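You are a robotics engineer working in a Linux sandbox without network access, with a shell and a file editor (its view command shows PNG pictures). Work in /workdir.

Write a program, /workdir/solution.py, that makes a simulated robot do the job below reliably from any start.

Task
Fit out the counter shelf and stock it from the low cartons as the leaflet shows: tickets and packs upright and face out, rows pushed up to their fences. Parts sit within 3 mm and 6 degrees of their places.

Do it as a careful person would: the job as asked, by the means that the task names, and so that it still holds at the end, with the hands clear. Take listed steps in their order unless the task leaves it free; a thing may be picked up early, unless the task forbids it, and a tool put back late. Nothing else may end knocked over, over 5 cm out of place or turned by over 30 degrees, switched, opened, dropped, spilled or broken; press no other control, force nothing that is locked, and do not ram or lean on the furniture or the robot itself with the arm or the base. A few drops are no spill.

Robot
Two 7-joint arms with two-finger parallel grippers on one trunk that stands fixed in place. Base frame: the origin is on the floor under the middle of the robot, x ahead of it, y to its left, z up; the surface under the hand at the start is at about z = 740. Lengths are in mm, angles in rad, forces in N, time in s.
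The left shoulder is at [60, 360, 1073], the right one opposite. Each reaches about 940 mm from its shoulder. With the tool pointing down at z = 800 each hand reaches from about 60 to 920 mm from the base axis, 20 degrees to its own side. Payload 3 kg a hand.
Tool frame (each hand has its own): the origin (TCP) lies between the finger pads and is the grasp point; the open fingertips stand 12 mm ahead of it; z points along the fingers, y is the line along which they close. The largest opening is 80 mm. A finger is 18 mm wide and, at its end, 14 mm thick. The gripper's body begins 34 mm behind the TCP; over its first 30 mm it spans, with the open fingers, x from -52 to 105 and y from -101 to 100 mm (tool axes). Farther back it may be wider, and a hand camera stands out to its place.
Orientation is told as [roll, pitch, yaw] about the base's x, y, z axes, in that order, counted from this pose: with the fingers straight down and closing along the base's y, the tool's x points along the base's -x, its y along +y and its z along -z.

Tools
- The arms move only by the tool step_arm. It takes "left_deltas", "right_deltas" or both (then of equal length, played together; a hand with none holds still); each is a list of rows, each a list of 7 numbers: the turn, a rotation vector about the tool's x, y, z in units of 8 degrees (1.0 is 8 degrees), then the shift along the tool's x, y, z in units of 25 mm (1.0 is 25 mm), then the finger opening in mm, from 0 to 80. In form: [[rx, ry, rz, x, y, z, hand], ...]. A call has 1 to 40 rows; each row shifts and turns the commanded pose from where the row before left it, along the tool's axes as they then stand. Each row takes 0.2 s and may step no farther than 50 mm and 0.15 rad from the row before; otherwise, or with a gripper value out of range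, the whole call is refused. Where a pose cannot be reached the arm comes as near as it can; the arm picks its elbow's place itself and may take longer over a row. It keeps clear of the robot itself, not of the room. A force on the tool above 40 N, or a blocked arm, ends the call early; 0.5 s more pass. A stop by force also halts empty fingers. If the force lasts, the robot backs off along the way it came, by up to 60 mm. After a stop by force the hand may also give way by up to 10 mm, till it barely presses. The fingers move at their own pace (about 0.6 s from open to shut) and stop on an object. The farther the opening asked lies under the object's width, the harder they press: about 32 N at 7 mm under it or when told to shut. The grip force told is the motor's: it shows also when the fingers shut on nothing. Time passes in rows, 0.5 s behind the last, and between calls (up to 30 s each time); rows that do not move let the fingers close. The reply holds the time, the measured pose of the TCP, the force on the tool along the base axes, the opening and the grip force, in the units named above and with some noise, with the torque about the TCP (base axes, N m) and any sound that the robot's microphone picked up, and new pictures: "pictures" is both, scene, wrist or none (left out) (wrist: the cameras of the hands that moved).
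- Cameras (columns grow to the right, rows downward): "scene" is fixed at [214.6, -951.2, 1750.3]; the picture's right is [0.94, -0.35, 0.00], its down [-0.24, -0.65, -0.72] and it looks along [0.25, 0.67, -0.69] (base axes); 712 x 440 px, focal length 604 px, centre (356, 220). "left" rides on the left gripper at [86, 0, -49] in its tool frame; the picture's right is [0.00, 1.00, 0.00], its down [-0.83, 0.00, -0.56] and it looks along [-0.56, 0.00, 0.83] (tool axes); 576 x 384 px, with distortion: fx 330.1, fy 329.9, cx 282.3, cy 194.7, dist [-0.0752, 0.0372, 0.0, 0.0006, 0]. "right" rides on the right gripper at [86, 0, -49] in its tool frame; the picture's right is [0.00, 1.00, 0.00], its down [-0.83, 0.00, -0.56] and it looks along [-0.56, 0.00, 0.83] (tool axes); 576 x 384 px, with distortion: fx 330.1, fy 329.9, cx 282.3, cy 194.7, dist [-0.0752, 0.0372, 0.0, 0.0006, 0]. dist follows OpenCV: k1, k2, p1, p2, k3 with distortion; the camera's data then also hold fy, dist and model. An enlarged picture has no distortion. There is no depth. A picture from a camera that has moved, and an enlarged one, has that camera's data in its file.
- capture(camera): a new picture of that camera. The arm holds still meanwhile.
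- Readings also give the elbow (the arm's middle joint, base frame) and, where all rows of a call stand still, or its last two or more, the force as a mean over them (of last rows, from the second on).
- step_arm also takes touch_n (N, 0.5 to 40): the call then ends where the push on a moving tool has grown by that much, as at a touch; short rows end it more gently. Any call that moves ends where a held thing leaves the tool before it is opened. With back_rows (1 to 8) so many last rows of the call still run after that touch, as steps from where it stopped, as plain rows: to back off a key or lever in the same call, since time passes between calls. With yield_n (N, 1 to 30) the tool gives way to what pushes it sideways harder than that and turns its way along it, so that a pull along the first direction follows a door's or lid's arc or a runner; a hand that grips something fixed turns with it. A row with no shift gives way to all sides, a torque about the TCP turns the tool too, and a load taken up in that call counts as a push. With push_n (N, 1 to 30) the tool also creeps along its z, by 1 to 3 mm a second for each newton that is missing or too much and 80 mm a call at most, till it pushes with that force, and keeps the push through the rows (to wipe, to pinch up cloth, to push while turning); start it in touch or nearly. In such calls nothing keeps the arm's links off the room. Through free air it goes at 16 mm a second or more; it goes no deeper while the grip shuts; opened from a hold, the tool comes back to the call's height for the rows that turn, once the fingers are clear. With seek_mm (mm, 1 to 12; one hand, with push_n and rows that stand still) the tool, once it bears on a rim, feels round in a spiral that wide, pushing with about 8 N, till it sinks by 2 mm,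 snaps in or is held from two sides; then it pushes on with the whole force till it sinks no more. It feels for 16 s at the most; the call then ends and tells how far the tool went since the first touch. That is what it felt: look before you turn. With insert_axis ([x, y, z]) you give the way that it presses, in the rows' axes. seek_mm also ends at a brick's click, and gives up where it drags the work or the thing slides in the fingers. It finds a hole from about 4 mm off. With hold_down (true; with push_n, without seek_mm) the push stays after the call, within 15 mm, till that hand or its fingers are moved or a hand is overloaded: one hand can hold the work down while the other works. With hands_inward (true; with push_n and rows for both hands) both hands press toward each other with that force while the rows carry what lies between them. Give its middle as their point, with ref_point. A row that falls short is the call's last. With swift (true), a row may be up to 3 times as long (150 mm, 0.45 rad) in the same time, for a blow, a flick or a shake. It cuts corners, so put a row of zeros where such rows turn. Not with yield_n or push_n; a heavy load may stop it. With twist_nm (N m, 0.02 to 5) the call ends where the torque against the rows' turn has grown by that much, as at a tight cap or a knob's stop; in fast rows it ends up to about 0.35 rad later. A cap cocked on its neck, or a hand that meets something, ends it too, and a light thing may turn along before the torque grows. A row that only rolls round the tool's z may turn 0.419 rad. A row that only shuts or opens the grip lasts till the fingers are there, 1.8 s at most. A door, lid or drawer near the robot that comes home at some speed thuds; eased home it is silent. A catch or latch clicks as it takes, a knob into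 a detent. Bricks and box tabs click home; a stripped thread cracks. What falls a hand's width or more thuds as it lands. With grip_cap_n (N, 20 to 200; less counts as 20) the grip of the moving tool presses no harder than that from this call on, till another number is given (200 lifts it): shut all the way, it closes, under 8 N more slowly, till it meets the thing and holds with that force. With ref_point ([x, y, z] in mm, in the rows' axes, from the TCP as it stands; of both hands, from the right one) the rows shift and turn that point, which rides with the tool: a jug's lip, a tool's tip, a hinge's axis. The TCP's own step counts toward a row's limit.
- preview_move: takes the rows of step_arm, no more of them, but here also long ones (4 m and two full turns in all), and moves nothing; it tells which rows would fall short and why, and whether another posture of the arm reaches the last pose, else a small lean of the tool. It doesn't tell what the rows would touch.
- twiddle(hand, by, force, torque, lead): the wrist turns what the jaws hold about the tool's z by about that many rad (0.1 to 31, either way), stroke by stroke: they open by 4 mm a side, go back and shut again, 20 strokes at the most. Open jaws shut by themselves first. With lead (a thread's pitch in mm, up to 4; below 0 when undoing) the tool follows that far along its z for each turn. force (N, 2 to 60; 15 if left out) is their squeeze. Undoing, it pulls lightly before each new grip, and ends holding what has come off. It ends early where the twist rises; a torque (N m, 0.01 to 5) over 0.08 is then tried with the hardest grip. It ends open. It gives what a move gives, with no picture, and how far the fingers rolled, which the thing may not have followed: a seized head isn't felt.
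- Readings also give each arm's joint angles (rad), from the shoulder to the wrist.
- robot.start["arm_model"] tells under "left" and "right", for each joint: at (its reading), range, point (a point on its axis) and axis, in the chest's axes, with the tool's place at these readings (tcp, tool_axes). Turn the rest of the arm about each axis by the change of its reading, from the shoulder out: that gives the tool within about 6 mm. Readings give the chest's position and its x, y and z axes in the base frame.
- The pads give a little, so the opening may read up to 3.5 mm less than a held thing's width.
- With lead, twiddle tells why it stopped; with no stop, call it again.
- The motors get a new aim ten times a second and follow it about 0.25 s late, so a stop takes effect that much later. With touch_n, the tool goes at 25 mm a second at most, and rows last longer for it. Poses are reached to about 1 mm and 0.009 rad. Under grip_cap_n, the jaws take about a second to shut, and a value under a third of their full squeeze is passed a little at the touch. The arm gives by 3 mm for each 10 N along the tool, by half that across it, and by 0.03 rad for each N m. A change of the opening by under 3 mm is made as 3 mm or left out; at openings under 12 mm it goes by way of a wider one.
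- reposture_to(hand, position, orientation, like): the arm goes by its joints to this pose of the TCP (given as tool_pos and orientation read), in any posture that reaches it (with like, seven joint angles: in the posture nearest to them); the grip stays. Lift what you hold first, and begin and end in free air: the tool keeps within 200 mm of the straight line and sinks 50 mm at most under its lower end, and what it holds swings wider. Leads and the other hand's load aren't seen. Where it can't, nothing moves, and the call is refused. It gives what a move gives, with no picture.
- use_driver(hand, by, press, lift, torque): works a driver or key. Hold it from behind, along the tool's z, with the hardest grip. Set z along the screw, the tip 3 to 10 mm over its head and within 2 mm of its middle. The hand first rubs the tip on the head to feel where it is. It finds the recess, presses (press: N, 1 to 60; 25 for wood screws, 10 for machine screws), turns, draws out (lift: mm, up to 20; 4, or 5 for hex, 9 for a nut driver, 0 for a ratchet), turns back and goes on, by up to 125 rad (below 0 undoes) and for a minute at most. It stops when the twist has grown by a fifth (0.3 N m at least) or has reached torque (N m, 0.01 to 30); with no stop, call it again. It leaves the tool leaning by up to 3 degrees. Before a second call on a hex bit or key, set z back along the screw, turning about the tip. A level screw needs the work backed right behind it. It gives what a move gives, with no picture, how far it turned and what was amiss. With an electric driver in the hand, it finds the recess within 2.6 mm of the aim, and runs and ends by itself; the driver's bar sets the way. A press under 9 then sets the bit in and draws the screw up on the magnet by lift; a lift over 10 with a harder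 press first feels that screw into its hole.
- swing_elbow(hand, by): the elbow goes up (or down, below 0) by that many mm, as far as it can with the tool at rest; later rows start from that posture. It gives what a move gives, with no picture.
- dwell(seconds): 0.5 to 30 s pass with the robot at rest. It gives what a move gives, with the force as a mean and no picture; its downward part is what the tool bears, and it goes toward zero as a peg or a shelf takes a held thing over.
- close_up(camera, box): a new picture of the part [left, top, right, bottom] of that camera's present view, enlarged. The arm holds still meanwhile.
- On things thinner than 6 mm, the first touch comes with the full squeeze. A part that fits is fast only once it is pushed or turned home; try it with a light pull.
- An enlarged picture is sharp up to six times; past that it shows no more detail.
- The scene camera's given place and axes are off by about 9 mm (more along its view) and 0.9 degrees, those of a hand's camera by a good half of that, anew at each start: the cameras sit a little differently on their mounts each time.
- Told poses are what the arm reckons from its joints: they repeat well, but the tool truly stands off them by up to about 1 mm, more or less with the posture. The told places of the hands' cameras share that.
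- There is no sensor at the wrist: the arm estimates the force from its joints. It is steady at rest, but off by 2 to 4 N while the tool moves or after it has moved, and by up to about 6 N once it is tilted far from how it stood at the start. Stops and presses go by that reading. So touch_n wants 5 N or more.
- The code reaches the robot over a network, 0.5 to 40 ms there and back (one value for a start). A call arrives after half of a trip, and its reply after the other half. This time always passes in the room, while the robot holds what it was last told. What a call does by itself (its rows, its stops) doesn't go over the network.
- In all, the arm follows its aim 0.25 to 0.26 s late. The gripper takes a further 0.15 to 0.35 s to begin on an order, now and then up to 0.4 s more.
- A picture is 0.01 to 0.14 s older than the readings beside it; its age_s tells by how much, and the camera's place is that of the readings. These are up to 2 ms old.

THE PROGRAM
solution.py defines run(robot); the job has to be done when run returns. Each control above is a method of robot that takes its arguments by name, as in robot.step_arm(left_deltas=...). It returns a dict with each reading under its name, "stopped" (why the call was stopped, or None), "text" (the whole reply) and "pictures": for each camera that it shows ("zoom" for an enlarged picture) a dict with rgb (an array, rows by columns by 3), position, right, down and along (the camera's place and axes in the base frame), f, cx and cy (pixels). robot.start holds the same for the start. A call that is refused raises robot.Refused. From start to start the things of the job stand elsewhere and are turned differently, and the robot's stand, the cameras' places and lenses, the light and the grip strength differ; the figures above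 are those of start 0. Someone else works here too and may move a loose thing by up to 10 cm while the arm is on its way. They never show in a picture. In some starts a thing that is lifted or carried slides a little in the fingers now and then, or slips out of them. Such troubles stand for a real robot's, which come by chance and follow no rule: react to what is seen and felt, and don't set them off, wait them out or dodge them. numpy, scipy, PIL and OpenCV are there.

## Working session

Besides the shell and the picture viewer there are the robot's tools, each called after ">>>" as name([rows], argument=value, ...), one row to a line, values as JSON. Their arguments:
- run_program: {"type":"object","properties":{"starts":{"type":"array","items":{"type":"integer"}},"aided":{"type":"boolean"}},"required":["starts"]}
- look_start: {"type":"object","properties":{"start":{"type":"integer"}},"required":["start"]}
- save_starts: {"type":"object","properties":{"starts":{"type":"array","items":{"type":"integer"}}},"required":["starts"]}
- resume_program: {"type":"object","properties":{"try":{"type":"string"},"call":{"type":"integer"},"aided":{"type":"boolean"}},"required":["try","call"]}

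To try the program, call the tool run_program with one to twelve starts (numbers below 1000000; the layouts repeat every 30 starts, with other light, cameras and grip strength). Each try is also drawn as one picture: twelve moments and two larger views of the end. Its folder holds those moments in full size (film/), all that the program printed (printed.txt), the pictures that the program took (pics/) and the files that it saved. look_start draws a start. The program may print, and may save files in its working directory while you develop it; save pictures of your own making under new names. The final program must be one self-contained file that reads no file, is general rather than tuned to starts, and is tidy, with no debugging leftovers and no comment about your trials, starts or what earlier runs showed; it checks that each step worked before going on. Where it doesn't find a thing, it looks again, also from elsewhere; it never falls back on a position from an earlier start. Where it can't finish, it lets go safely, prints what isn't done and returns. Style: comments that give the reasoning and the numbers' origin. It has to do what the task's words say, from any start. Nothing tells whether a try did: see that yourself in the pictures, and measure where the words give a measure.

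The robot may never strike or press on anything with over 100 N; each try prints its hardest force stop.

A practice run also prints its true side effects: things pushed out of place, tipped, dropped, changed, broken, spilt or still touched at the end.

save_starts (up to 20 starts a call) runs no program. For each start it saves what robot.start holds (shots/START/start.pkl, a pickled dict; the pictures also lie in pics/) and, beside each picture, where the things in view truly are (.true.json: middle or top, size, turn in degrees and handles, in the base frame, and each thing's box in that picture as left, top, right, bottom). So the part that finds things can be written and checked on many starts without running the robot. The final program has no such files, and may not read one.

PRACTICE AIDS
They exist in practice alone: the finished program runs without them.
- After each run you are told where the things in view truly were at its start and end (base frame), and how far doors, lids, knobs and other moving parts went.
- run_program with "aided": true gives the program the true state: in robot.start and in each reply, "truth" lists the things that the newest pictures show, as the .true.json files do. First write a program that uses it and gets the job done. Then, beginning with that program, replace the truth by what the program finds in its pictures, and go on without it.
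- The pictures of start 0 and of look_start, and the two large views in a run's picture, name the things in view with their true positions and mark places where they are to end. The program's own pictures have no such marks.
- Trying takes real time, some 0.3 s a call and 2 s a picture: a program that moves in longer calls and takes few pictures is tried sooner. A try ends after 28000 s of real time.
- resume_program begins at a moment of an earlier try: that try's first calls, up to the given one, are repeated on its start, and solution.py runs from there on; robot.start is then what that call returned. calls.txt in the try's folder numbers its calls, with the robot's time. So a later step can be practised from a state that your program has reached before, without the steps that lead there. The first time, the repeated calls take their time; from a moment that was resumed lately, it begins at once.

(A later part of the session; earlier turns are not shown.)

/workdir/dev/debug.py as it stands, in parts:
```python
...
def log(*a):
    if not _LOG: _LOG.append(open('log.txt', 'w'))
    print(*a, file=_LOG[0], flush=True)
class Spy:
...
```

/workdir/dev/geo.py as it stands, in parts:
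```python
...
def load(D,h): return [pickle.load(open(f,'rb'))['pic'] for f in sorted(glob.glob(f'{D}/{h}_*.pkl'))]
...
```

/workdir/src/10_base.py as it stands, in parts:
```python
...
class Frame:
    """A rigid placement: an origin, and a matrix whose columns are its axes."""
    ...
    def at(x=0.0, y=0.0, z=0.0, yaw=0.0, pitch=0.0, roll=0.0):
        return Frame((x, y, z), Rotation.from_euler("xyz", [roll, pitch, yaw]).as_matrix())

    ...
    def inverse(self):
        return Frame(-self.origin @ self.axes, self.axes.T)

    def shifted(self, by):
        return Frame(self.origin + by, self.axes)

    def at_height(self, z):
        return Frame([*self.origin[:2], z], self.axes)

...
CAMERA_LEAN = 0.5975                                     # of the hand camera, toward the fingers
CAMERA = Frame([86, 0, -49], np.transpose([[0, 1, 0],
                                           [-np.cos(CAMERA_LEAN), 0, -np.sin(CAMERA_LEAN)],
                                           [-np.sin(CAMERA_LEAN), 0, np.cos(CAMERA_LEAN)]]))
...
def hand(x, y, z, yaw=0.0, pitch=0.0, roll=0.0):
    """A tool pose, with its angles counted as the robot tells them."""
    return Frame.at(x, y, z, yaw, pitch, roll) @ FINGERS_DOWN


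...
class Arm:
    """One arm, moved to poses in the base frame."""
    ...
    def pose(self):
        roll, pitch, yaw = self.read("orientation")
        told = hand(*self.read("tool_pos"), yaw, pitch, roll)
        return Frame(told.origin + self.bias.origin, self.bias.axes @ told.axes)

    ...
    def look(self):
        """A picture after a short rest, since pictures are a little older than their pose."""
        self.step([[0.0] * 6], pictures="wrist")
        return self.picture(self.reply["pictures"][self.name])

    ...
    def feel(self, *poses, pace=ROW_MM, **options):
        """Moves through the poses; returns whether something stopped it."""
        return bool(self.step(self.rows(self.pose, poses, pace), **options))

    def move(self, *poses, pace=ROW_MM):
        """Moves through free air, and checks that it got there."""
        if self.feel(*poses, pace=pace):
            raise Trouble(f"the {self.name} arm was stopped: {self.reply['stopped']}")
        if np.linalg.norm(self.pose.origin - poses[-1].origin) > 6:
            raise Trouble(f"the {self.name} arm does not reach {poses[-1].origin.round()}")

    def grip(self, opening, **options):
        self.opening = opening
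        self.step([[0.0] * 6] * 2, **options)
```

```bash
cd /workdir && cat src/20_shelf.py && cat dev/debug.py dev/exp1.py dev/exp2.py dev/mo.py
```

```text
# ---------------------------------------------------------------- the shelf
# Its frame: the origin is the middle of the deck's front edge, x runs to the back wall and y
# to the left. The sizes are those of the shelf itself, triangulated from hand camera pictures.

BENCH_Z = 740.0
DECK_Z = 768.0
DECK_DEPTH, SHELF_HALF = 150.0, 213.0
GROOVES, GROOVE_HALF = (204.0, 56.0, -56.0, -204.0), 2.6
LANES = (130.0, 0.0, -130.0)
RAIL = (-8.2, -4.3)                       # the pale front rail; the fences go in just behind it
HOLDER_X, HOLDER_Z = -27.3, -3.0          # middle of a ticket holder's mouth
HOLDER_OUTER, HOLDER_INNER = (5.15, 43.85), (2.1, 40.8)
WALL_HEIGHT = 58.0
PLAN_MM = 2.0                             # size of a pixel in views from above


def shelf_edges():
    """Points along the shelf's sharp top edges, the way from bright to dark at each, and
    whether the wall under that edge is pale, so that it can be mistaken for the top."""
    points, normals, pale = [], [], []

    def rectangle(x0, x1, y0, y1, z, is_pale, sign=1, sides=4):
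        for a, b, normal in [((x0, y0), (x0, y1), (-1, 0)), ((x1, y0), (x1, y1), (1, 0)),
                             ((x0, y0), (x1, y0), (0, -1)), ((x0, y1), (x1, y1), (0, 1))][:sides]:
            if a[0] == b[0] == DECK_DEPTH:      # in the back wall's shade
                continue
            count = max(1, int(np.hypot(*np.subtract(a, b)) / 4))
            for point in np.linspace(a, b, count + 2)[1:-1]:
                points.append([*point, z])
                normals.append([sign * normal[0], sign * normal[1], 0])
                pale.append(is_pale)

    for left, right, lane in zip(GROOVES, GROOVES[1:], LANES):
        span = (right + GROOVE_HALF, left - GROOVE_HALF)
        rectangle(0, DECK_DEPTH, *span, 0, False)
        rectangle(*RAIL, *span, 0, True, sides=2)
        for (dx, dy), sign in ((HOLDER_OUTER, 1), (HOLDER_INNER, -1)):
            rectangle(HOLDER_X - dx, HOLDER_X + dx, lane - dy, lane + dy, HOLDER_Z, True, sign)
    return np.array(points), np.array(normals, float), np.array(pale)


EDGE_POINTS, EDGE_NORMALS, EDGE_PALE = shelf_edges()


def shelf_shade(x, y):
    """The bare shelf's rough brightness from above."""
    shade = np.where((x > -34) & (x < DECK_DEPTH + 6) & (abs(y) < SHELF_HALF), 0.25, 0.5)
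    shade[(x > RAIL[1]) & (x < DECK_DEPTH + 6) & (abs(y) < GROOVES[0] + GROOVE_HALF)] = 0.05
    for left, right in zip(GROOVES, GROOVES[1:]):
        shade[(x > 0) & (x < DECK_DEPTH) & (y > right + GROOVE_HALF) & (y < left - GROOVE_HALF)] = 0.33
    shade[(x > RAIL[0]) & (x < RAIL[1]) & (abs(y) < SHELF_HALF)] = 0.75
    for lane in LANES:
        for (dx, dy), value in ((HOLDER_OUTER, 0.75), (HOLDER_INNER, 0.15)):
            shade[(abs(x - HOLDER_X) < dx) & (abs(y - lane) < dy)] = value
    return shade.astype(np.float32)


def grid(xs, ys, z=0.0):
    x, y = np.meshgrid(xs, ys, indexing="ij")
    return np.stack([x, y, np.full(x.shape, z)], -1)


def band_pass(image):
    return cv2.GaussianBlur(image, (0, 0), 0.8) - cv2.GaussianBlur(image, (0, 0), 3)


def match_shelf(picture, guess, reach, yaws, scales):
    """Slides the shelf's pattern over the picture, laid flat at the deck's height round the
    guess. The scale is searched too, because the camera may sit off along its view.
    Returns the correlation, points of the shelf and the pixels where they are seen."""
    xs = np.arange(-90 - reach, 210 + reach, PLAN_MM)
    ys = np.arange(-260 - reach, 260 + reach, PLAN_MM)
    plan, seen = picture.sample(picture.grey, guess(grid(xs, ys)))
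    seen = cv2.erode(seen.astype(np.float32), np.ones((9, 9)))
    plan = np.tanh(band_pass(plan) / 12) * seen
    fine = grid(np.arange(-90.5, 209, 1.0), np.arange(-260.5, 259, 1.0))
    best = (-1.0,)
    for yaw in yaws:
        for scale in scales:
            local = Frame.at(yaw=-yaw)(fine) / scale
            pattern = band_pass(cv2.resize(shelf_shade(local[..., 0], local[..., 1]), None,
                                           fx=1 / PLAN_MM, fy=1 / PLAN_MM,
                                           interpolation=cv2.INTER_AREA))
            pattern /= np.linalg.norm(pattern)
            _, score, _, (j, i) = cv2.minMaxLoc(cv2.matchTemplate(plan, pattern, cv2.TM_CCORR))
            if score > best[0]:
                best = (score, i, j, yaw, scale, pattern)
    score, i, j, yaw, scale, pattern = best
    window = np.s_[i:i + pattern.shape[0], j:j + pattern.shape[1]]
    score /= np.linalg.norm(plan[window]) * np.linalg.norm(pattern * seen[window]) + 1e-9
    found = guess @ Frame.at(i * PLAN_MM - reach, j * PLAN_MM - reach, 0, yaw)
    points = grid(np.linspace(-30, 140, 6), np.linspace(-200, 200, 11)).reshape(-1, 3)
    pixels = picture.project(found(points * scale))
    keep = picture.inside(pixels)
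    return score, points[keep], pixels[keep]


def edge_profiles(picture, image, points, along, outward, reach):
    """The image's slope across modelled edges, reach pixels to either side. Returns the edges'
    pixels, their outward normals in the picture, the offsets and the slopes at them."""
    pixels = picture.project(points)
    tangent = unit(picture.project(points + 0.5 * along) - pixels)
    normal = tangent[:, ::-1] * [-1, 1]
    normal *= np.sign(np.sum((picture.project(points + 0.5 * outward) - pixels) * normal, 1))[:, None]
    offsets = np.arange(-reach - 3, reach + 3.01, 0.25)
    where = (pixels[:, None, None] + normal[:, None, None] * offsets[:, None, None]
             + tangent[:, None, None] * np.array([-1.0, 0, 1])[:, None])
    profile = map_coordinates(image, [where[..., 1], where[..., 0]], order=1, mode="nearest")
    slope = 4 * gaussian_filter1d(profile.mean(2), 3, axis=1, order=1)
    within = abs(offsets) <= reach
    return pixels, normal, offsets[within], slope[:, within]


def peaks(offsets, values):
    """Each row's highest value and its place between the samples; 0 if it lies at an end."""
    rows, top = np.arange(len(values)), values.argmax(1)
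    k = np.clip(top, 1, len(offsets) - 2)
    a, b, c = values[rows, k - 1], values[rows, k], values[rows, k + 1]
    between = np.clip(0.5 * (a - c) / np.minimum(a - 2 * b + c, -1e-9), -1, 1)
    return offsets[k] + between * (offsets[1] - offsets[0]), np.where(top == k, b, 0)


def trace_shelf(picture, shelf, reach, boxes=()):
    """Finds the shelf's edges near where they are expected: (points, pixels, normals)."""
    points, outward = shelf(EDGE_POINTS), EDGE_NORMALS @ shelf.axes.T
    pixels, normal, offsets, slope = edge_profiles(
        picture, picture.grey, points, np.cross(outward, UP), outward, reach)
    offset, strength = peaks(offsets, -slope)
    # A pale wall that shows only a few pixels wide would blur into the top and shift its edge.
    facing = np.sum((picture.eye - points) * outward, 1) > 0
    wall = abs(np.sum((picture.project(points - 8 * UP) - pixels) * normal, 1))
    good = (picture.inside(pixels, 6) & (strength > 3) & ~(EDGE_PALE & facing & (wall < 5))
            & ~hidden(picture.eye, points, [*picture.fingers(), *boxes]))
    return EDGE_POINTS[good], (pixels + normal * offset[:, None])[good], normal[good]


def tempered(misses, scale):
    """Residuals whose squares give Cauchy's loss, so that false edges count for little."""
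    return np.sign(misses) * np.sqrt(np.log1p((misses / scale) ** 2))


MOUNT_SPREAD = np.array([4, 4, 9, 0.008, 0.008, 0.008])   # the stated play of a camera's mount


def fit_mount(arm, misses):
    """Fits the arm's camera mount and its shelf frame so that misses(mount, shelf, bleed)
    vanish. Bleed is how many pixels bright faces spread into dark ones."""
    def residuals(x):
        return np.concatenate([misses(x[:6], Frame.at(*x[6:10]), x[10]), x[:6] / MOUNT_SPREAD,
                               [(x[8] - DECK_Z) / 0.5, (x[10] - 0.2) / 0.2]])

    start = [*arm.mount, *arm.shelf.origin, arm.shelf.yaw, 0.2]
    x = least_squares(residuals, start, x_scale=[*MOUNT_SPREAD, 4, 4, 4, 0.01, 1]).x
    arm.mount, arm.shelf, arm.bleed = x[:6], Frame.at(*x[6:10]), x[10]


def fit_matches(arm, matches):
    fit_mount(arm, lambda mount, shelf, _: np.concatenate(
        [(picture.project(shelf(points), mount) - pixels).ravel() / 6
         for picture, points, pixels in matches]))


def fit_edges(arm, pictures):
    """Refines mount and shelf on the edges; returns the worst picture's median miss (pixels)."""
    for reach in (5, 3, 2):
        traces = [(picture, *trace_shelf(picture, arm.shelf, reach)) for picture in pictures]

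        def misses(mount, shelf, bleed):
            return [np.sum((picture.project(shelf(points), mount) - pixels) * normals, 1) + bleed
                    for picture, points, pixels, normals in traces]

        fit_mount(arm, lambda *x: 0.4 * tempered(np.concatenate(misses(*x)), 0.2 * reach))
    return max(np.median(abs(miss)) if len(miss) > 40 else np.inf
               for miss in misses(arm.mount, arm.shelf, arm.bleed))


def shelf_in(picture, boxes):
    """The shelf's frame as one close picture shows it. This takes out what the arm's reckoning
    is off by in its present posture."""
    arm, shelf = picture.arm, picture.arm.shelf
    spread = np.array([0.8, 0.8, 0.5, 0.002])
    pivot = Frame(picture.tool.origin)

    def moved(x):
        return pivot @ Frame.at(*x) @ pivot.inverse() @ arm.shelf

    for reach in (5, 2):
        points, pixels, normals = trace_shelf(picture, shelf, reach, boxes)

        def residuals(x):
            miss = np.sum((picture.project(moved(x)(points)) - pixels) * normals, 1) + arm.bleed
            return np.concatenate([0.6 * tempered(miss, 0.25 * reach), x / spread])

        shelf = moved(least_squares(residuals, np.zeros(4), x_scale=spread).x)
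    return shelf


def calibrate(arm):
    """Finds the bare shelf, and from views of it at several turns of the wrist finds how the
    hand's camera sits: an error of the mount turns with the hand, the shelf does not."""
    side = arm.side
    for x, y in ((430, 200), (520, 120), (340, 260)):
        arm.move(hand(x, 40 + side * y, 1130, pitch=0.2))
        picture = arm.look()
        arm.shelf = Frame.at(x + 100, 40, DECK_Z)
        score, *match = match_shelf(picture, arm.shelf, 260, np.radians(np.arange(-12, 13, 1.5)),
                                    np.arange(0.955, 1.05, 0.015))
        if score > 0.35:
            break
    else:
        raise Trouble("the shelf was not found")
    matches = [(picture, *match)]
    fit_matches(arm, matches)
    for view in (hand(0, side * 150, 910, side * 1.1), hand(50, side * 100, 900),
                 hand(-10, side * 110, 910, pitch=0.45), hand(10, side * 60, 880, -side * 1.57)):
        arm.move(arm.shelf.at_height(0) @ view)
        picture = arm.look()
        score, *match = match_shelf(picture, arm.shelf, 30, np.radians([-1.5, -0.75, 0, 0.75, 1.5]),
                                    np.arange(0.955, 1.05, 0.015))
        if score > 0.25:
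            matches.append((picture, *match))
            fit_matches(arm, matches)
    if len(matches) < 4 or fit_edges(arm, [match[0] for match in matches]) > 0.6:
        raise Trouble(f"the {arm.name} camera could not be calibrated on the shelf")



# ---- development wrapper (not part of the final program)
import pickle as _pk, time as _tm
np.set_printoptions(precision=2, suppress=True, linewidth=200)
_LOG = []
def log(*a):
    if not _LOG: _LOG.append(open('log.txt', 'w'))
    print(*a, file=_LOG[0], flush=True)
class Spy:
    def __init__(s, robot):
        s.r = robot; s.start = robot.start; s.Refused = robot.Refused; s.n = 0; s.truth = robot.start.get('truth')
    def __getattr__(s, name):
        f = getattr(s.r, name)
        def g(**k):
            r = f(**k); s.n += 1
            if r.get('truth'): s.truth = r['truth']
            if name == 'step_arm':
                for h in ('left', 'right'):
                    if h + '_deltas' in k:
                        o = {a: b for a, b in k.items() if 'deltas' not in a}
                        extra = [l for l in r['text'].split('\n') if not l.startswith(('left_', 'right_', 'chest', 'clock', 'left joints', 'right joints'))]
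                        log(f"   #{s.n} t{r['clock']} {h[0]} n{len(k[h+'_deltas'])} {r[h+'_tool_pos']} {r[h+'_orientation']} F{r[h+'_contact_force']} w{r[h+'_grip_width']}/{k[h+'_deltas'][-1][6]:.0f} g{r[h+'_grip_force']}", o or '', ' '.join(extra)[:230])
            return r
        return g
_look = Arm.look
def _look2(self):
    p = _look(self); keep(p); return p
def keep(p, data=None):
    a = p.arm
    data = dict(data or a.reply['pictures'][a.name]); data['rgb'] = cv2.imencode('.png', np.asarray(data['rgb'], np.uint8))[1]
    _pk.dump(dict(pic=data, arm=a.name, mount=a.mount, bleed=getattr(a, 'bleed', 0.2), shelf=a.shelf and (a.shelf.origin, a.shelf.axes), truth=a.robot.truth,
                  read={k: v for k, v in a.reply.items() if k not in ('pictures', 'text', 'truth')}), open(f'p{a.robot.n:03d}.pkl', 'wb'))
Arm.look = _look2
def run(robot):
    robot=Spy(robot); L,R=Arm(robot,'left'),Arm(robot,'right')
    def park(a): a.move(a.pose.at_height(max(a.pose.origin[2],950)),hand(380,40+a.side*450,1050,-a.side*0.8))
    park(R)
    for a in (L,R):
        calibrate(a); log(a.name,a.mount*[1,1,1,1e3,1e3,1e3],a.shelf.origin,a.shelf.yaw*1e3,a.bleed)
        if a is L: park(a)
    T=[t for t in robot.start['truth']]
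    f=[t for t in T if t['name'].startswith('short')][0]['centre']
    R.move(hand(f[0]+60,f[1],1000,0,0.5975)); R.look()
    R.move(hand(f[0]+10,f[1],1000,0,0.3)); R.look()
    jobs=[(R,T[3],(75,-204,0)),(R,T[1],(75,-56,0)),(L,T[2],(75,56,0)),(L,T[0],(75,204,0)),(L,T[4],(-2.1,130,1)),(L,T[6],(-2.1,0,1)),(R,T[8],(-2.1,-130,1)),
          (R,T[9],(HOLDER_X,-130,1)),(L,T[7],(HOLDER_X,0,1)),(L,T[5],(HOLDER_X,130,1))]
    cur=R
    for a,t,(u,v,across) in jobs:
        if a is not cur: park(cur); cur=a
        t=min([x for x in robot.truth if x['name']==t['name']]+[dict(t,far=150)],key=lambda x:np.linalg.norm(np.subtract(x['centre'],t['centre']))+x.get('far',0))
        log('==',t['name'],a.name,t['centre'],t['yaw'])
        top=t['foot_top_z'][1]; H=t['size'][2]; yaw=np.radians(t['yaw']+90)-a.side*np.pi/2
        off=10 if t['size'][0]>120 else 0
        g=hand(*t['centre'][:2],top-7,yaw)@Frame([off,0,0])
        a.opening=22
        a.move(a.pose.at_height(max(a.pose.origin[2],870)),g.at_height(870),g.at_height(top+45)); a.look()
        a.move(g.at_height(top+16)); a.feel(g,touch_n=8); a.grip(0); a.look()
        a.move(a.pose.shifted([0,0,15]),pace=8); a.move(a.pose.at_height(880))
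        mouth=HOLDER_Z if u==HOLDER_X else 0
        tgt=hand(u,v,mouth+H-7,-across*a.side*np.pi/2)@Frame([off,0,0])
        k=0 if across else -6; a.move((a.shelf@tgt).at_height(880).shifted([k,0,0]),(a.shelf@tgt).shifted([k,0,10]))
        p=a.look(); sh=shelf_in(p,[(p.tool@Frame([-off,0,H/2-7]),(t['size'][0]/2+2,4,H/2+2))])
        log('local',sh(tgt.origin)-a.shelf(tgt.origin),1e3*(sh.yaw-a.shelf.yaw))
        r=robot.close_up(camera=a.name,box=[96,0,480,256]); keep(p,r['pictures']['zoom'])
        goal=sh@tgt
        a.move(goal.shifted([k/2,0,4]));a.move(goal.shifted([0,0,3]))
        log('err',(goal.inverse()@a.pose).origin)
        a.feel(goal.shifted([0,0,-16]),touch_n=6,pace=2)
        e=(goal.inverse()@a.pose).origin; log('touch',e)
        if e[2]<4:
            a.step([[0]*6]*3,push_n=8,seek_mm=3); e=(goal.inverse()@a.pose).origin; log('seek',e)
        a.grip(16); a.move(a.pose.shifted([0,0,50])); a.look()
        log('truth',[(x['name'],a.shelf.inverse()(x['centre']),x['yaw'],x['tilt'],x['foot_top_z']) for x in robot.truth if np.linalg.norm(np.subtract(x['centre'],goal.origin)[:2])<22])
    park(cur)

    log('PACKS',robot.n)
    a=L
    for t in T[10:13]:
        t=min([x for x in robot.truth if x['name']==t['name']]+[dict(t,far=150)],key=lambda x:np.linalg.norm(np.subtract(x['centre'],t['centre']))+x.get('far',0))
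        log('==',t)
        top=t['foot_top_z'][1]; g=hand(*t['centre'][:2],top,np.radians(t['yaw']))
        a.opening=t['size'][1]+12; op=a.opening
        a.move(a.pose.at_height(max(a.pose.origin[2],900)),g.at_height(900),g.at_height(top+60)); a.look()
        for x,z in [(0,8),(0,4),(0,0),(0,-5),(0,-10),(t['size'][0]/2-20,-10),(t['size'][0]/2-10,-10),(t['size'][0]/2,-10),(t['size'][0]/2+6,-10)]:
            a.feel(g@Frame([x,0,-z]),touch_n=8); a.grip(0,grip_cap_n=20); log('width',x,z,a.width,a.read('grip_force'))
            if (x,z)==(0,-10): a.look()
            a.grip(op)
        a.move(g.at_height(900))
    park(a)
def run(robot):
    robot=Spy(robot)
    r=robot.step_arm(right_deltas=[[0]*6+[22]],left_deltas=[[0]*6+[16]],pictures='both'); robot.start=r
    a=Arm(robot,'right'); a.opening=22; L=Arm(robot,'left')
    a.move(a.pose.at_height(900),hand(380,-410,1050,0.8)); a.look()
    a=L
    T=[t for t in robot.truth if 'pack' in t['name']]
    for t in T[:3]:
        log('==',t)
        top=t['foot_top_z'][1]; g=hand(*t['centre'][:2],top,np.radians(t['yaw']))
        a.opening=t['size'][1]+12; op=a.opening
        a.move(a.pose.at_height(max(a.pose.origin[2],900)),g.at_height(900),g.at_height(top+60)); a.look(); log(robot.n)
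        for x,z in [(0,8),(0,4),(0,0),(0,-5),(0,-10),(t['size'][0]/2-20,-10),(t['size'][0]/2-10,-10),(t['size'][0]/2-3,-10),(t['size'][0]/2+4,-10)]:
            a.feel(g@Frame([x,0,-z]),touch_n=8); a.grip(0,grip_cap_n=20); log('width',x,z,a.width,a.read('grip_force'))
            if (x,z)==(0,-10): a.look(); log(robot.n)
            a.grip(op)
        a.move(g.at_height(900))
    a.opening=0
    a.move(hand(400,150,950,0)); R=Arm(robot,'right'); R.step([[0]*6]); R.move(hand(400,-120,960,1.57,-0.9)); a.move(hand(400,150,950,-1.57)); R.look(); log(robot.n, a.pose.origin)
    r=robot.close_up(camera='right',box=[144,96,432,288]); keep(R.picture(r['pictures']['zoom']),r['pictures']['zoom'])
    a.move(hand(400,150,950,0)); R.look(); log(robot.n, a.pose.origin)
import sys,glob,cv2,pickle,numpy as np
d=sys.argv[1]; cols=int(sys.argv[2]); ims=[]
for n in sys.argv[3:]:
    if '/' in n: d=n; continue
    im=cv2.imdecode(pickle.load(open(f'{d}/p{int(n):03d}.pkl','rb'))['pic']['rgb'],1); im=cv2.resize(im[::-1,::-1,::-1],(576,384)).copy(); cv2.putText(im,n,(5,375),0,.7,(0,255,255),2); ims.append(im)
while len(ims)%cols: ims.append(0*ims[0])
cv2.imwrite('view/a.jpg',np.vstack([np.hstack(ims[i:i+cols]) for i in range(0,len(ims),cols)]),[1,92])
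```

```bash
cd /workdir && cat dev/geo.py dev/base.py | head -80; ls shots/0 shots/0/pics; python3 -c "
import json
for t in json.load(open('shots/0/pics/000_scene.true.json')) if isinstance(json.load(open('shots/0/pics/000_scene.true.json')),list) else json.load(open('shots/0/pics/000_scene.true.json')).items(): print(t)
" | cut -c1-300; ls runs/009_start4 | tr '\n' ' '
```

```text
import pickle,numpy as np,cv2,glob,sys
from scipy.optimize import least_squares
from scipy.ndimage import map_coordinates,gaussian_filter1d
from scipy.spatial.transform import Rotation as Rot
np.set_printoptions(precision=3,suppress=True,linewidth=200)
def proj(p,m,P,fs=0,off=(0,0)):
    A=np.array([p['right'],p['down'],p['along']])
    q=((P-p['position'])@A.T-m[:3])@Rot.from_rotvec(m[3:6]).as_matrix()
    x,y=q[:,0]/q[:,2],q[:,1]/q[:,2]; o=np.zeros(2)
    bad=(q[:,2]<5)|(abs(x)>1.2)|(abs(y)>0.9)
    if 'dist' in p:
        k1,k2,p1,p2,k3=p['dist']; r=x*x+y*y; k=1+k1*r+k2*r*r
        x,y=x*k+2*p1*x*y+p2*(r+2*x*x),y*k+p1*(r+2*y*y)+2*p2*x*y; o=np.array(off)
    uv=np.c_[p['cx']+p['f']*(1+fs)*x,p['cy']+p.get('fy',p['f'])*(1+fs)*y]-0.5+o
    uv[bad]=-1e3
    return uv
def center(p,m): return p['position']+np.array([p['right'],p['down'],p['along']]).T@m[:3]
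G0=dict(g1=55.5,g2=204.5,gw=5.,r0=-8.,r1=-4.,rl=213.,rz=0.,hu=-27.3,hv=130.,hl=44.,hw=5.3,hil=41.,hiw=2.,hz=-2.5,bloom=0.,fs=0.,ox=0.,oy=0.,D=150.)
def model(g):
    S=[] # a,b, outward normal (bright inside), wall depth
    def rect(u0,u1,v0,v1,z,sides='flrb',sg=1,tag=''):
        for s in sides:
            a,b,n={'f':((u0,v0),(u0,v1),(-1,0)),'b':((u1,v0),(u1,v1),(1,0)),'r':((u0,v0),(u1,v0),(0,-1)),'l':((u0,v1),(u1,v1),(0,1))}[s]
            S.append(([*a,z],[*b,z],[sg*n[0],sg*n[1],0],tag+s))
    w=g['gw']/2
    for v0,v1 in [(-g['g2'],-g['g1']),(-g['g1'],g['g1']),(g['g1'],g['g2'])]:
        rect(0,g['D'],v0+w,v1-w,0,'flrb',tag='deck')
        rect(g['r0'],g['r1'],v0+w,v1-w,g['rz'],'fb',tag='rail')
    rect(g['r0'],g['r1'],-g['rl'],g['rl'],g['rz'],'',tag='rail')
    for v in (-g['hv'],0,g['hv']):
        rect(g['hu']-g['hw'],g['hu']+g['hw'],v-g['hl'],v+g['hl'],g['hz'],tag='hold')
        rect(g['hu']-g['hiw'],g['hu']+g['hiw'],v-g['hil'],v+g['hil'],g['hz'],sg=-1,tag='hin')
    return S
S0=model(G0); NS=[max(1,int(np.linalg.norm(np.subtract(s[0],s[1]))/4)) for s in S0]
IDX=np.concatenate([[i]*n for i,n in enumerate(NS)]); FR=np.concatenate([(np.arange(n)+1)/(n+1) for n in NS])
NRM=np.array([s[2] for s in S0],float)[IDX]; TAG=np.array([s[3] for s in S0])[IDX]
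def points(g):
    S=model(g); a=np.array([s[0] for s in S])[IDX]; b=np.array([s[1] for s in S])[IDX]; return a+(b-a)*FR[:,None]
def world(sh,P): return P@Rot.from_euler('z',sh[3]).as_matrix().T+sh[:3]
def measure(p,m,sh,g,R):
    P=world(sh,points(g)); Z=Rot.from_euler('z',sh[3]).as_matrix(); N=NRM@Z.T; T=np.cross(N,[0,0,1])
    pr=lambda X:proj(p,m,X,g['fs'],(g['ox'],g['oy']))
    uv=pr(P); t=pr(P+T*.5)-uv; t/=np.linalg.norm(t,axis=1)[:,None]+1e-9; n=np.c_[-t[:,1],t[:,0]]
    n*=np.sign(np.sum((pr(P+N*.5)-uv)*n,1))[:,None]
    gray=p['rgb'].astype(np.float32).mean(2)
    s=np.arange(-R-3,R+3.01,0.25)
    X=uv[:,None,None]+n[:,None,None]*s[None,:,None,None]+t[:,None,None]*np.array([-1,0,1.])[None,None,:,None]
    prof=map_coordinates(gray,[X[...,1],X[...,0]],order=1).mean(2)
    d=-gaussian_filter1d(prof,3,axis=1,order=1)*4; d[:,abs(s)>R]=0
    k=d.argmax(1); i=np.arange(len(k)); pk=d[i,k]; a,c=d[i,k-1],d[i,np.minimum(k+1,len(s)-1)]
    off=s[k]+0.25*0.5*(a-c)/(a-2*pk+c-1e-9)
    ok=(uv[:,0]>6)&(uv[:,0]<570)&(uv[:,1]>6)&(uv[:,1]<378)&(pk>4)&(abs(off)<R-0.3)
    if 'dist' in p: ok&=~((uv[:,1]>280)&(abs(uv[:,0]-288)>80))
    facing=np.sum((center(p,m)-P)*N,1)>0
    wall=np.abs(np.sum((pr(P-[0,0,8])-uv)*n,1))
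    ok&=~facing|(wall>5)|np.char.startswith(TAG,'deck')
    return np.where(ok)[0],(uv+n*off[:,None])[ok],n[ok],facing[ok]
def template():
    T=np.zeros((4*190,4*440),np.float32)+0.25 # u -35..155 ; v -220..220
    def box(u0,u1,v0,v1,c): T[int(4*(u0+35)):int(4*(u1+35)),int(4*(v0+220)):int(4*(v1+220))]=c
    box(-35,155,-220,220,.5);box(-34,155,-213,213,.25);box(-4,150,-207,207,.05); box(150,155,-213,213,.1)
    for a,b in[(-202,-58),(-53,53),(58,202)]: box(0,150,a,b,.33)
    box(-8,-4,-213,213,.75)
    for v in(-130,0,130): box(-32.6,-22,v-44,v+44,.75); box(-29.3,-25.3,v-41,v+41,.15)
    return cv2.resize(T,(220,95),interpolation=cv2.INTER_AREA)
TP=template()
def bp(a): return cv2.GaussianBlur(a,(0,0),0.8)-cv2.GaussianBlur(a,(0,0),3)
def coarse(p,m,sh):
    best=(-1,); gray=p['rgb'].astype(np.float32).mean(2); M=30
    for sc in np.arange(0.86,1.15,0.015):
      for dy in np.radians([-2,-1,0,1,2]):
        u,v=np.meshgrid(np.arange(-34-2*M,155+2*M,2.),np.arange(-219-2*M,220+2*M,2.),indexing='ij')
        s2=sh+[0,0,0,dy]
        uv=proj(p,m,world(s2,np.c_[u.ravel(),v.ravel(),0*u.ravel()]*sc)).reshape(*u.shape,2).astype(np.float32)
        im=bp(cv2.remap(gray,uv[...,0],uv[...,1],1,borderMode=cv2.BORDER_REPLICATE))
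        ins=((uv[...,0]>0)&(uv[...,0]<575)&(uv[...,1]>0)&(uv[...,1]<383)).astype(np.uint8); im*=cv2.erode(ins,np.ones((9,9)))
        r=cv2.matchTemplate(np.tanh(im/12),bp(TP),cv2.TM_CCORR); _,mx,_,(j,i)=cv2.minMaxLoc(r)
        if mx>best[0]:
            sl=(slice(i,i+95,6),slice(j,j+220,6)); ok=ins[sl].ravel()>0
            best=(mx,np.c_[u[M:M+95:6,M:M+220:6].ravel(),v[M:M+95:6,M:M+220:6].ravel(),0*ok][ok],uv[sl].reshape(-1,2)[ok],sc)
shots/0:
pics
start.pkl

shots/0/pics:
000_left.json
000_left.png
000_left.true.json
000_right.json
000_right.png
000_right.true.json
000_scene.json
000_scene.png
000_scene.true.json
('time_s', 0.0)
('things', [{'name': 'lane divider', 'centre': [515.0, 76.0, 774.0], 'size': [149.0, 4.0, 56.0], 'yaw': -90.0, 'tilt': 0, 'foot_top_z': [746.0, 802.0], 'box': [324, 185, 345, 240]}, {'name': 'lane divider', 'centre': [513.0, -124.0, 774.0], 'size': [149.0, 4.0, 56.0], 'yaw': -90.0, 'tilt': 0, 'foot_
calls.txt film film.png log.txt p003.pkl p005.pkl p007.pkl p009.pkl p011.pkl p014.pkl p016.pkl p018.pkl p020.pkl p022.pkl p024.pkl p026.pkl p028.pkl p032.pkl p036.pkl p037.pkl p043.pkl p045.pkl p049.pkl p053.pkl p054.pkl p060.pkl p063.pkl p067.pkl p071.pkl p072.pkl p078.pkl p080.pkl p084.pkl p088.pkl p089.pkl p095.pkl p097.pkl p101.pkl p105.pkl p106.pkl p112.pkl p114.pkl p118.pkl p122.pkl p123.pkl p129.pkl p132.pkl p136.pkl p140.pkl p141.pkl p148.pkl p150.pkl p154.pkl pics printed.txt solution.py 
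```

View /workdir/start0/pics/000_scene.png

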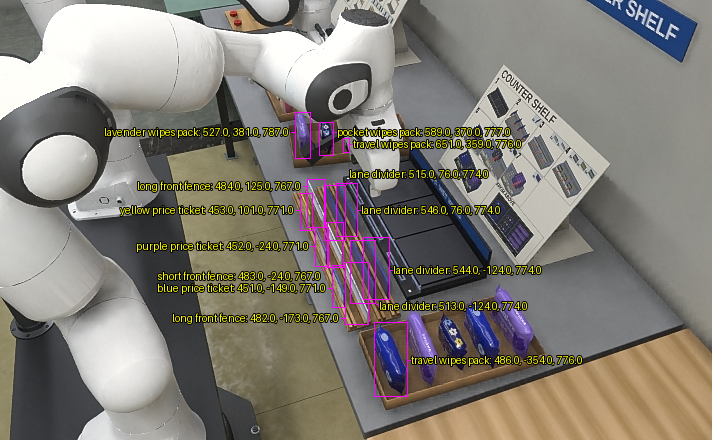

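```bash
cd /workdir && python3 dev/mo.py runs/009_start4 3 24 26 28 32 80 84 97 132 150
```

```text
(no output)
```

View /workdir/view/a.jpg

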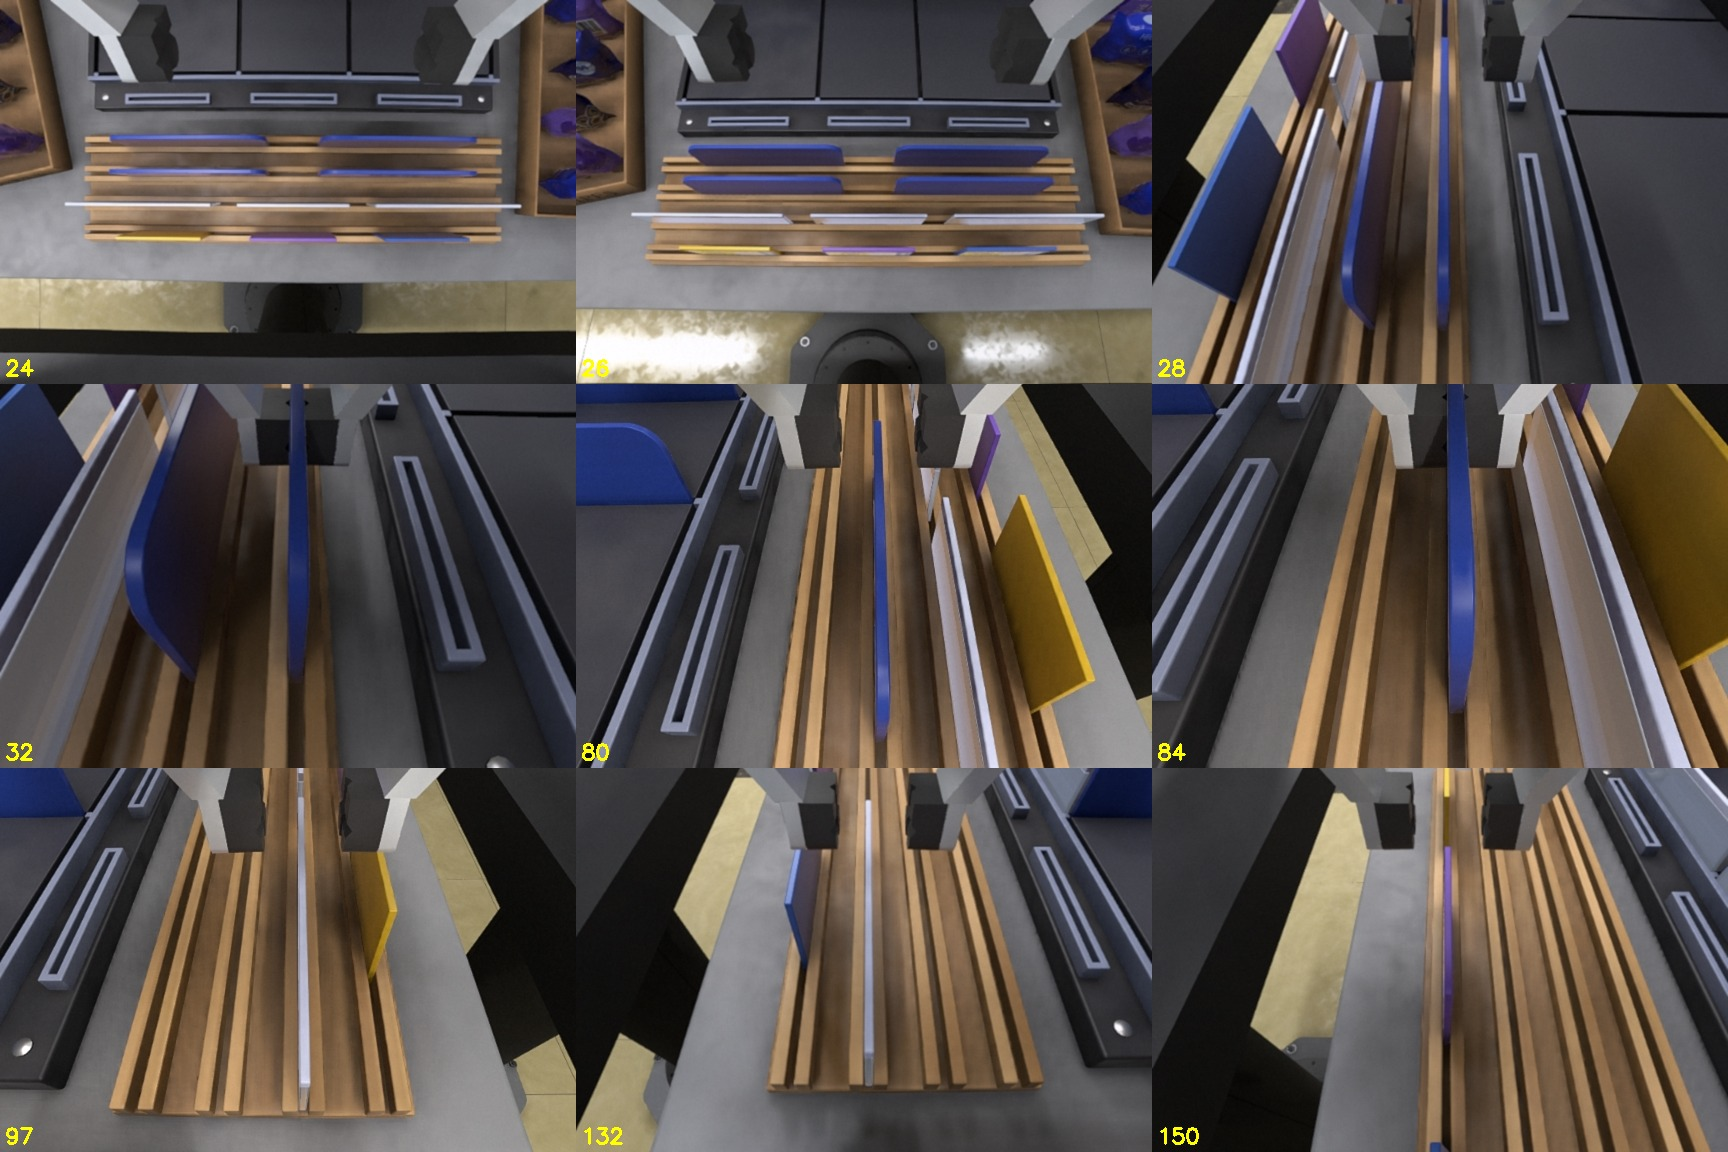

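```bash
cd /workdir && python3 - <<'E'
import json,glob,numpy as np
for s in (0,1):
  for c in ('scene','left','right'):
    d=json.load(open(f'shots/{s}/pics/000_{c}.true.json'))
    print(s,c,[k for k in d],[ (t['name'][:12],t['centre'][:2]) for t in d['things'] if not any(w in t['name'] for w in('divider','fence','ticket'))])
E
cat runs/009_start4/printed.txt | cut -c1-400 | tail -20; ls view pics
```

```text
0 scene ['time_s', 'things'] [('lavender wip', [527.0, 381.0]), ('pocket wipes', [589.0, 370.0]), ('travel wipes', [651.0, 359.0]), ('lavender wip', [713.0, 349.0]), ('pocket wipes', [775.0, 338.0]), ('travel wipes', [486.0, -354.0])]
0 left ['time_s', 'things'] [('lavender wip', [527.0, 381.0]), ('pocket wipes', [589.0, 370.0]), ('travel wipes', [651.0, 359.0]), ('lavender wip', [713.0, 349.0]), ('pocket wipes', [775.0, 338.0]), ('travel wipes', [486.0, -354.0])]
0 right ['time_s', 'things'] [('lavender wip', [527.0, 381.0]), ('pocket wipes', [589.0, 370.0]), ('travel wipes', [651.0, 359.0]), ('lavender wip', [713.0, 349.0]), ('pocket wipes', [775.0, 338.0]), ('travel wipes', [486.0, -354.0])]
1 scene ['time_s', 'things'] [('lavender wip', [421.0, 322.0]), ('pocket wipes', [483.0, 311.0]), ('travel wipes', [545.0, 300.0]), ('lavender wip', [607.0, 290.0]), ('pocket wipes', [669.0, 279.0]), ('travel wipes', [513.0, -372.0])]
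1 left ['time_s', 'things'] [('lavender wip', [421.0, 322.0]), ('pocket wipes', [483.0, 311.0]), ('travel wipes', [545.0, 300.0]), ('lavender wip', [607.0, 290.0]), ('pocket wipes', [669.0, 279.0]), ('travel wipes', [513.0, -372.0])]
1 right ['time_s', 'things'] [('lavender wip', [421.0, 322.0]), ('pocket wipes', [483.0, 311.0]), ('travel wipes', [545.0, 300.0]), ('lavender wip', [607.0, 290.0]), ('pocket wipes', [669.0, 279.0]), ('travel wipes', [513.0, -372.0])]
Traceback (most recent call last):
  File "solution.py", line 512, in run
    k=0 if across else -6; a.move((a.shelf@tgt).at_height(880).shifted([k,0,0]),(a.shelf@tgt).shifted([k,0,10]))
                           ~~~~~~^^^^^^^^^^^^^^^^^^^^^^^^^^^^^^^^^^^^^^^^^^^^^^^^^^^^^^^^^^^^^^^^^^^^^^^^^^^^^^^
  File "solution.py", line 217, in move
    raise Trouble(f"the {self.name} arm was stopped: {self.reply['stopped']}")
<run_path>.Trouble: the right arm was stopped: stopped in row 7 (right hand): the held thing left the tool; the commanded pose is now the measured one
pics:

view:
a.jpg
a.png
b.png
back.png
cart.png
front.png
m_scene0.jpg
m_scene1.jpg
m_scene2.jpg
near.png
rack.png
shelf.png
```

```bash
cd /workdir && python3 - <<'E'
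import json,glob,numpy as np
L=np.array([60,360]);R=np.array([60,-360])
for s in range(30):
    d=json.load(open(f'shots/{s}/pics/000_scene.true.json'))['things']
    f=[t for t in d if t['name'].startswith('short')][0]; sh=np.array(f['centre'][:2])+[125,12]
    P=[t for t in d if 'pack' in t['name']]
    lc=[np.array(t['centre'][:2]) for t in P[:5]]; a=np.radians(P[5]['yaw']+90); rc=[np.array(P[5]['centre'][:2])+63*i*np.array([np.cos(a),np.sin(a)]) for i in range(5)]
    D=lambda a,b:int(np.linalg.norm(a-b))
    print(s,sh.astype(int),'Rarm->Llane',D(R,sh+[18,130]),D(R,sh+[70,130]),'Mlane',D(R,sh+[18,0]),'Rback',D(R,sh+[140,-130]),'lav',D(R,lc[0]),D(R,lc[3]),'| Larm->Rlane',D(L,sh+[15,-130]),D(L,sh+[61,-130]),'Mback',D(L,sh+[130,0]),'trav',D(L,rc[0]),D(L,rc[3]),'own',D(L,lc[4]),D(R,rc[4]))
E
```

```text
0 [608 -12] Rarm->Llane 740 781 Mlane 664 Rback 721 lav 875 963 | Larm->Rlane 754 789 Mback 773 trav 831 942 own 715 678
1 [542 -35] Rarm->Llane 676 715 Mlane 596 Rback 651 lav 771 849 | Larm->Rlane 722 755 Mback 728 trav 860 985 own 614 704
2 [489 170] Rarm->Llane 797 827 Mlane 693 Rback 695 lav 931 1041 | Larm->Rlane 547 585 Mback 590 trav 657 769 own 636 639
3 [507 112] Rarm->Llane 760 793 Mlane 662 Rback 679 lav 945 980 | Larm->Rlane 596 633 Mback 628 trav 693 788 own 614 609
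4 [457  12] Rarm->Llane 651 685 Mlane 557 Rback 589 lav 764 892 | Larm->Rlane 631 662 Mback 631 trav 748 843 own 572 546
5 [555  73] Rarm->Llane 761 797 Mlane 671 Rback 703 lav 826 935 | Larm->Rlane 658 695 Mback 687 trav 755 881 own 603 660
6 [455  77] Rarm->Llane 701 733 Mlane 601 Rback 616 lav 837 937 | Larm->Rlane 581 615 Mback 596 trav 690 789 own 615 519
7 [507 112] Rarm->Llane 760 793 Mlane 662 Rback 679 lav 954 1002 | Larm->Rlane 596 633 Mback 628 trav 691 792 own 652 615
8 [500  31] Rarm->Llane 693 729 Mlane 602 Rback 636 lav 869 970 | Larm->Rlane 646 679 Mback 658 trav 764 870 own 654 629
9 [557  69] Rarm->Llane 760 796 Mlane 670 Rback 703 lav 838 944 | Larm->Rlane 662 699 Mback 691 trav 778 871 own 634 663
10 [439  67] Rarm->Llane 684 715 Mlane 583 Rback 597 lav 798 912 | Larm->Rlane 578 610 Mback 587 trav 704 802 own 520 527
11 [606 151] Rarm->Llane 853 889 Mlane 761 Rback 784 lav 995 1136 | Larm->Rlane 655 695 Mback 707 trav 723 862 own 797 743
12 [563  81] Rarm->Llane 772 808 Mlane 682 Rback 714 lav 874 994 | Larm->Rlane 660 696 Mback 691 trav 791 903 own 674 687
13 [556 170] Rarm->Llane 836 869 Mlane 738 Rback 751 lav 948 1027 | Larm->Rlane 602 642 Mback 654 trav 700 847 own 658 696
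14 [489  83] Rarm->Llane 726 759 Mlane 629 Rback 649 lav 852 953 | Larm->Rlane 602 636 Mback 623 trav 706 816 own 565 619
15 [457 112] Rarm->Llane 731 761 Mlane 628 Rback 636 lav 865 974 | Larm->Rlane 559 593 Mback 582 trav 689 802 own 628 589
16 [445  55] Rarm->Llane 677 709 Mlane 578 Rback 597 lav 859 890 | Larm->Rlane 590 623 Mback 598 trav 685 770 own 524 502
17 [559  84] Rarm->Llane 772 808 Mlane 681 Rback 711 lav 878 1000 | Larm->Rlane 655 691 Mback 686 trav 772 892 own 688 689
18 [433 108] Rarm->Llane 714 744 Mlane 609 Rback 614 lav 855 950 | Larm->Rlane 544 578 Mback 562 trav 673 763 own 566 567
19 [556  92] Rarm->Llane 776 811 Mlane 684 Rback 712 lav 959 1030 | Larm->Rlane 647 684 Mback 680 trav 719 833 own 692 649
20 [455 -56] Rarm->Llane 599 636 Mlane 512 Rback 562 lav 725 815 | Larm->Rlane 682 711 Mback 669 trav 808 884 own 535 537
21 [442 113] Rarm->Llane 723 753 Mlane 619 Rback 624 lav 862 971 | Larm->Rlane 547 581 Mback 568 trav 693 807 own 593 645
22 [506 104] Rarm->Llane 753 786 Mlane 656 Rback 674 lav 924 997 | Larm->Rlane 601 637 Mback 630 trav 699 798 own 667 579
23 [540  37] Rarm->Llane 725 761 Mlane 636 Rback 675 lav 866 998 | Larm->Rlane 670 705 Mback 690 trav 783 887 own 670 655
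24 [451  31] Rarm->Llane 662 695 Mlane 565 Rback 591 lav 788 867 | Larm->Rlane 612 644 Mback 616 trav 744 853 own 549 545
25 [556   6] Rarm->Llane 714 752 Mlane 630 Rback 678 lav 839 961 | Larm->Rlane 703 737 Mback 719 trav 857 969 own 732 745
26 [495  14] Rarm->Llane 677 713 Mlane 587 Rback 624 lav 764 854 | Larm->Rlane 655 687 Mback 662 trav 764 855 own 558 583
27 [430  75] Rarm->Llane 685 716 Mlane 582 Rback 594 lav 826 918 | Larm->Rlane 566 598 Mback 575 trav 701 812 own 581 550
28 [506  66] Rarm->Llane 724 758 Mlane 629 Rback 656 lav 902 973 | Larm->Rlane 626 660 Mback 646 trav 723 831 own 643 599
29 [501 -60] Rarm->Llane 628 667 Mlane 548 Rback 605 lav 772 885 | Larm->Rlane 714 744 Mback 708 trav 836 912 own 635 579
```

```bash
cd /workdir && grep -E "^(left|right) " runs/009_start4/log.txt; python3 - <<'E'
import json,numpy as np
c=json.load(open('start0/pics/000_scene.json')); print(c)
E
```

```text
left [ 1.8   1.99  2.35 -5.03  9.4   5.57] [466.58  -0.37 768.85] 1.2831235680740116 0.16121974013578916
right [ 1.21 -1.85 -9.13 -0.15 -3.87 -5.02] [467.19   0.7  768.18] 0.5191444228377595 0.23812452651073643
{'position': [214.6, -951.2, 1750.3], 'right': [0.9368, -0.3498, 0.0], 'down': [-0.2427, -0.6499, -0.7202], 'along': [0.252, 0.6747, -0.6938], 'f': 604.4, 'cx': 356.0, 'cy': 220.0, 'age_s': 0.106}
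```

```bash
cd /workdir && python3 - <<'E'
import numpy as np
from scipy.optimize import least_squares
P=np.array([214.6,-951.2,1750.3]);A=np.array([[0.94,-0.35,0],[-0.24,-0.65,-0.72],[0.25,0.67,-0.69]])
import pickle
p=pickle.load(open('shots/0/start.pkl','rb'))['pictures']['scene'];A=np.array([p['right'],p['down'],p['along']])
ray=lambda u,v:np.array([(u-356)/604,(v-220)/604,1])@A
on=lambda u,v,z:P+ray(u,v)*(z-P[2])/ray(u,v)[2]
b=on(530,262,742);print('leaflet bottom right',b, 'bottom left',on(437,143,742))
r=ray(612,162);print('top right',P+r*(b[1]-P[1])/r[1])
print('wall top right',on(491,254,826),'base front right',on(402,303,756))
E
```

```text
leaflet bottom right [ 899.10252288 -234.51651529  742.        ] bottom left [898.9374133  239.09187197 742.        ]
top right [1032.92535642 -234.51651529  990.05220117]
wall top right [ 778.13871349 -246.42453215  826.        ] base front right [ 578.31499723 -250.40563319  756.        ]
```

```bash
cd /workdir
cat > dev/exp3.py <<'E'
def run(robot):
    robot=Spy(robot)
    r=robot.step_arm(right_deltas=[[0]*6+[22]],left_deltas=[[0]*6+[16]],pictures='both'); robot.start=r
    R=Arm(robot,'right'); R.opening=22; L=Arm(robot,'left')
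    L.mount=np.array([1.8,1.99,2.35,-5.03e-3,9.4e-3,5.57e-3]); L.shelf=Frame.at(466.58,-0.37,768.85,1.28e-3); L.bleed=.16
    R.mount=np.array([1.21,-1.85,-9.13,-0.15e-3,-3.87e-3,-5.02e-3]); R.shelf=Frame.at(467.19,0.7,768.18,0.52e-3); R.bleed=.24
    def park(a): a.move(a.pose.at_height(max(a.pose.origin[2],950)),hand(380,40+a.side*450,1050,-a.side*0.8))
    def over(x,y,z,yaw):
        h=hand(0,0,0,yaw,CAMERA_LEAN); return h.shifted(np.array([x,y,z])-h(CAMERA.origin))
    def show(tag,a,v):
        log(tag,[(x['name'][:3],a.shelf.inverse()(x['centre']),x['yaw'],x['tilt']) for x in robot.truth if 'pack' in x['name'] and abs(x['centre'][1]-v)<60])
    R.move(R.pose.at_height(950))
    cur=R
    for name,v,jobs in (('travel',130,[(R,0),(R,0),(L,0)]),('lavender',-130,[(L,0),(L,0),(R,0),(R,0)])):
      for k,(a,_) in enumerate(jobs):
        if a is not cur: park(cur); cur=a
        a.opening=80
        a.move(a.pose.at_height(max(a.pose.origin[2],950)),over(480,a.side*360,1130,0)); a.look(); log('carton',robot.n)
        t=min([x for x in robot.truth if x['name'].startswith(name) and x['centre'][1]*a.side>250],key=lambda x:x['centre'][0]); log('==',t)
        top=t['foot_top_z'][1]; Ln,T,H=t['size']; yaw=np.radians(t['yaw']+90)-a.side*np.pi/2
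        a.move(over(*t['centre'][:2],top+150,yaw)); a.look(); log('top',robot.n)
        g=hand(*t['centre'][:2],top-9,yaw)
        a.opening=T+12
        a.move(g.at_height(top+50),g.at_height(top+18)); a.feel(g,touch_n=8); a.grip(0,grip_cap_n=20); a.look(); log('gripped',robot.n)
        gap=0.5 if k==0 else 16.5
        goal=a.shelf@hand(k*T+T/2+gap,v,H-9,-a.side*np.pi/2)
        a.move(g.at_height(960),goal.at_height(960),goal.shifted([3,0,50])); a.look(); log('carried',robot.n); show('held',a,v)
        a.move(goal.shifted([0,0,30]),goal.shifted([0,0,8]),pace=15)
        a.feel(goal.shifted([0,0,-4]),touch_n=5,pace=2); log('down',(a.pose.origin-goal.origin))
        a.grip(T+3); a.move(a.pose.shifted([0,0,45]),pace=15)
        a.opening=56
        back=(k+1)*T
        def tip(u,z): return a.shelf@hand(u,v,z,0,0.14)@Frame([-9,0,-12])
        a.move(tip(back+gap+6,H+25)); a.look(); show('set',a,v)
        if k:
            low=H-44
            if back+gap+24>150: a.move(tip(back+gap+4,61),tip(128,61),pace=8); a.look(); show('high',a,v); a.feel(tip(129,low),touch_n=8)
            else: a.move(tip(back+gap+4,low),pace=20)
            a.feel(tip(back+gap/2-2,low),pace=4,touch_n=8); a.look(); show('half',a,v)
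            a.feel(tip(back-0.5,low),pace=3,touch_n=8); a.look(); show('full',a,v)
            a.move(tip(back+5,low),tip(back+5,H+20),pace=20)
        a.opening=80
        a.move(over(*a.shelf([back-T/2,v,0])[:2],768+H+150,-a.side*np.pi/2)); a.look(); show('end',a,v); log('lane',robot.n)
    park(cur)
E
cat src/10_base.py src/20_shelf.py dev/debug.py dev/exp3.py > solution.py
```

```text
(no output)
```

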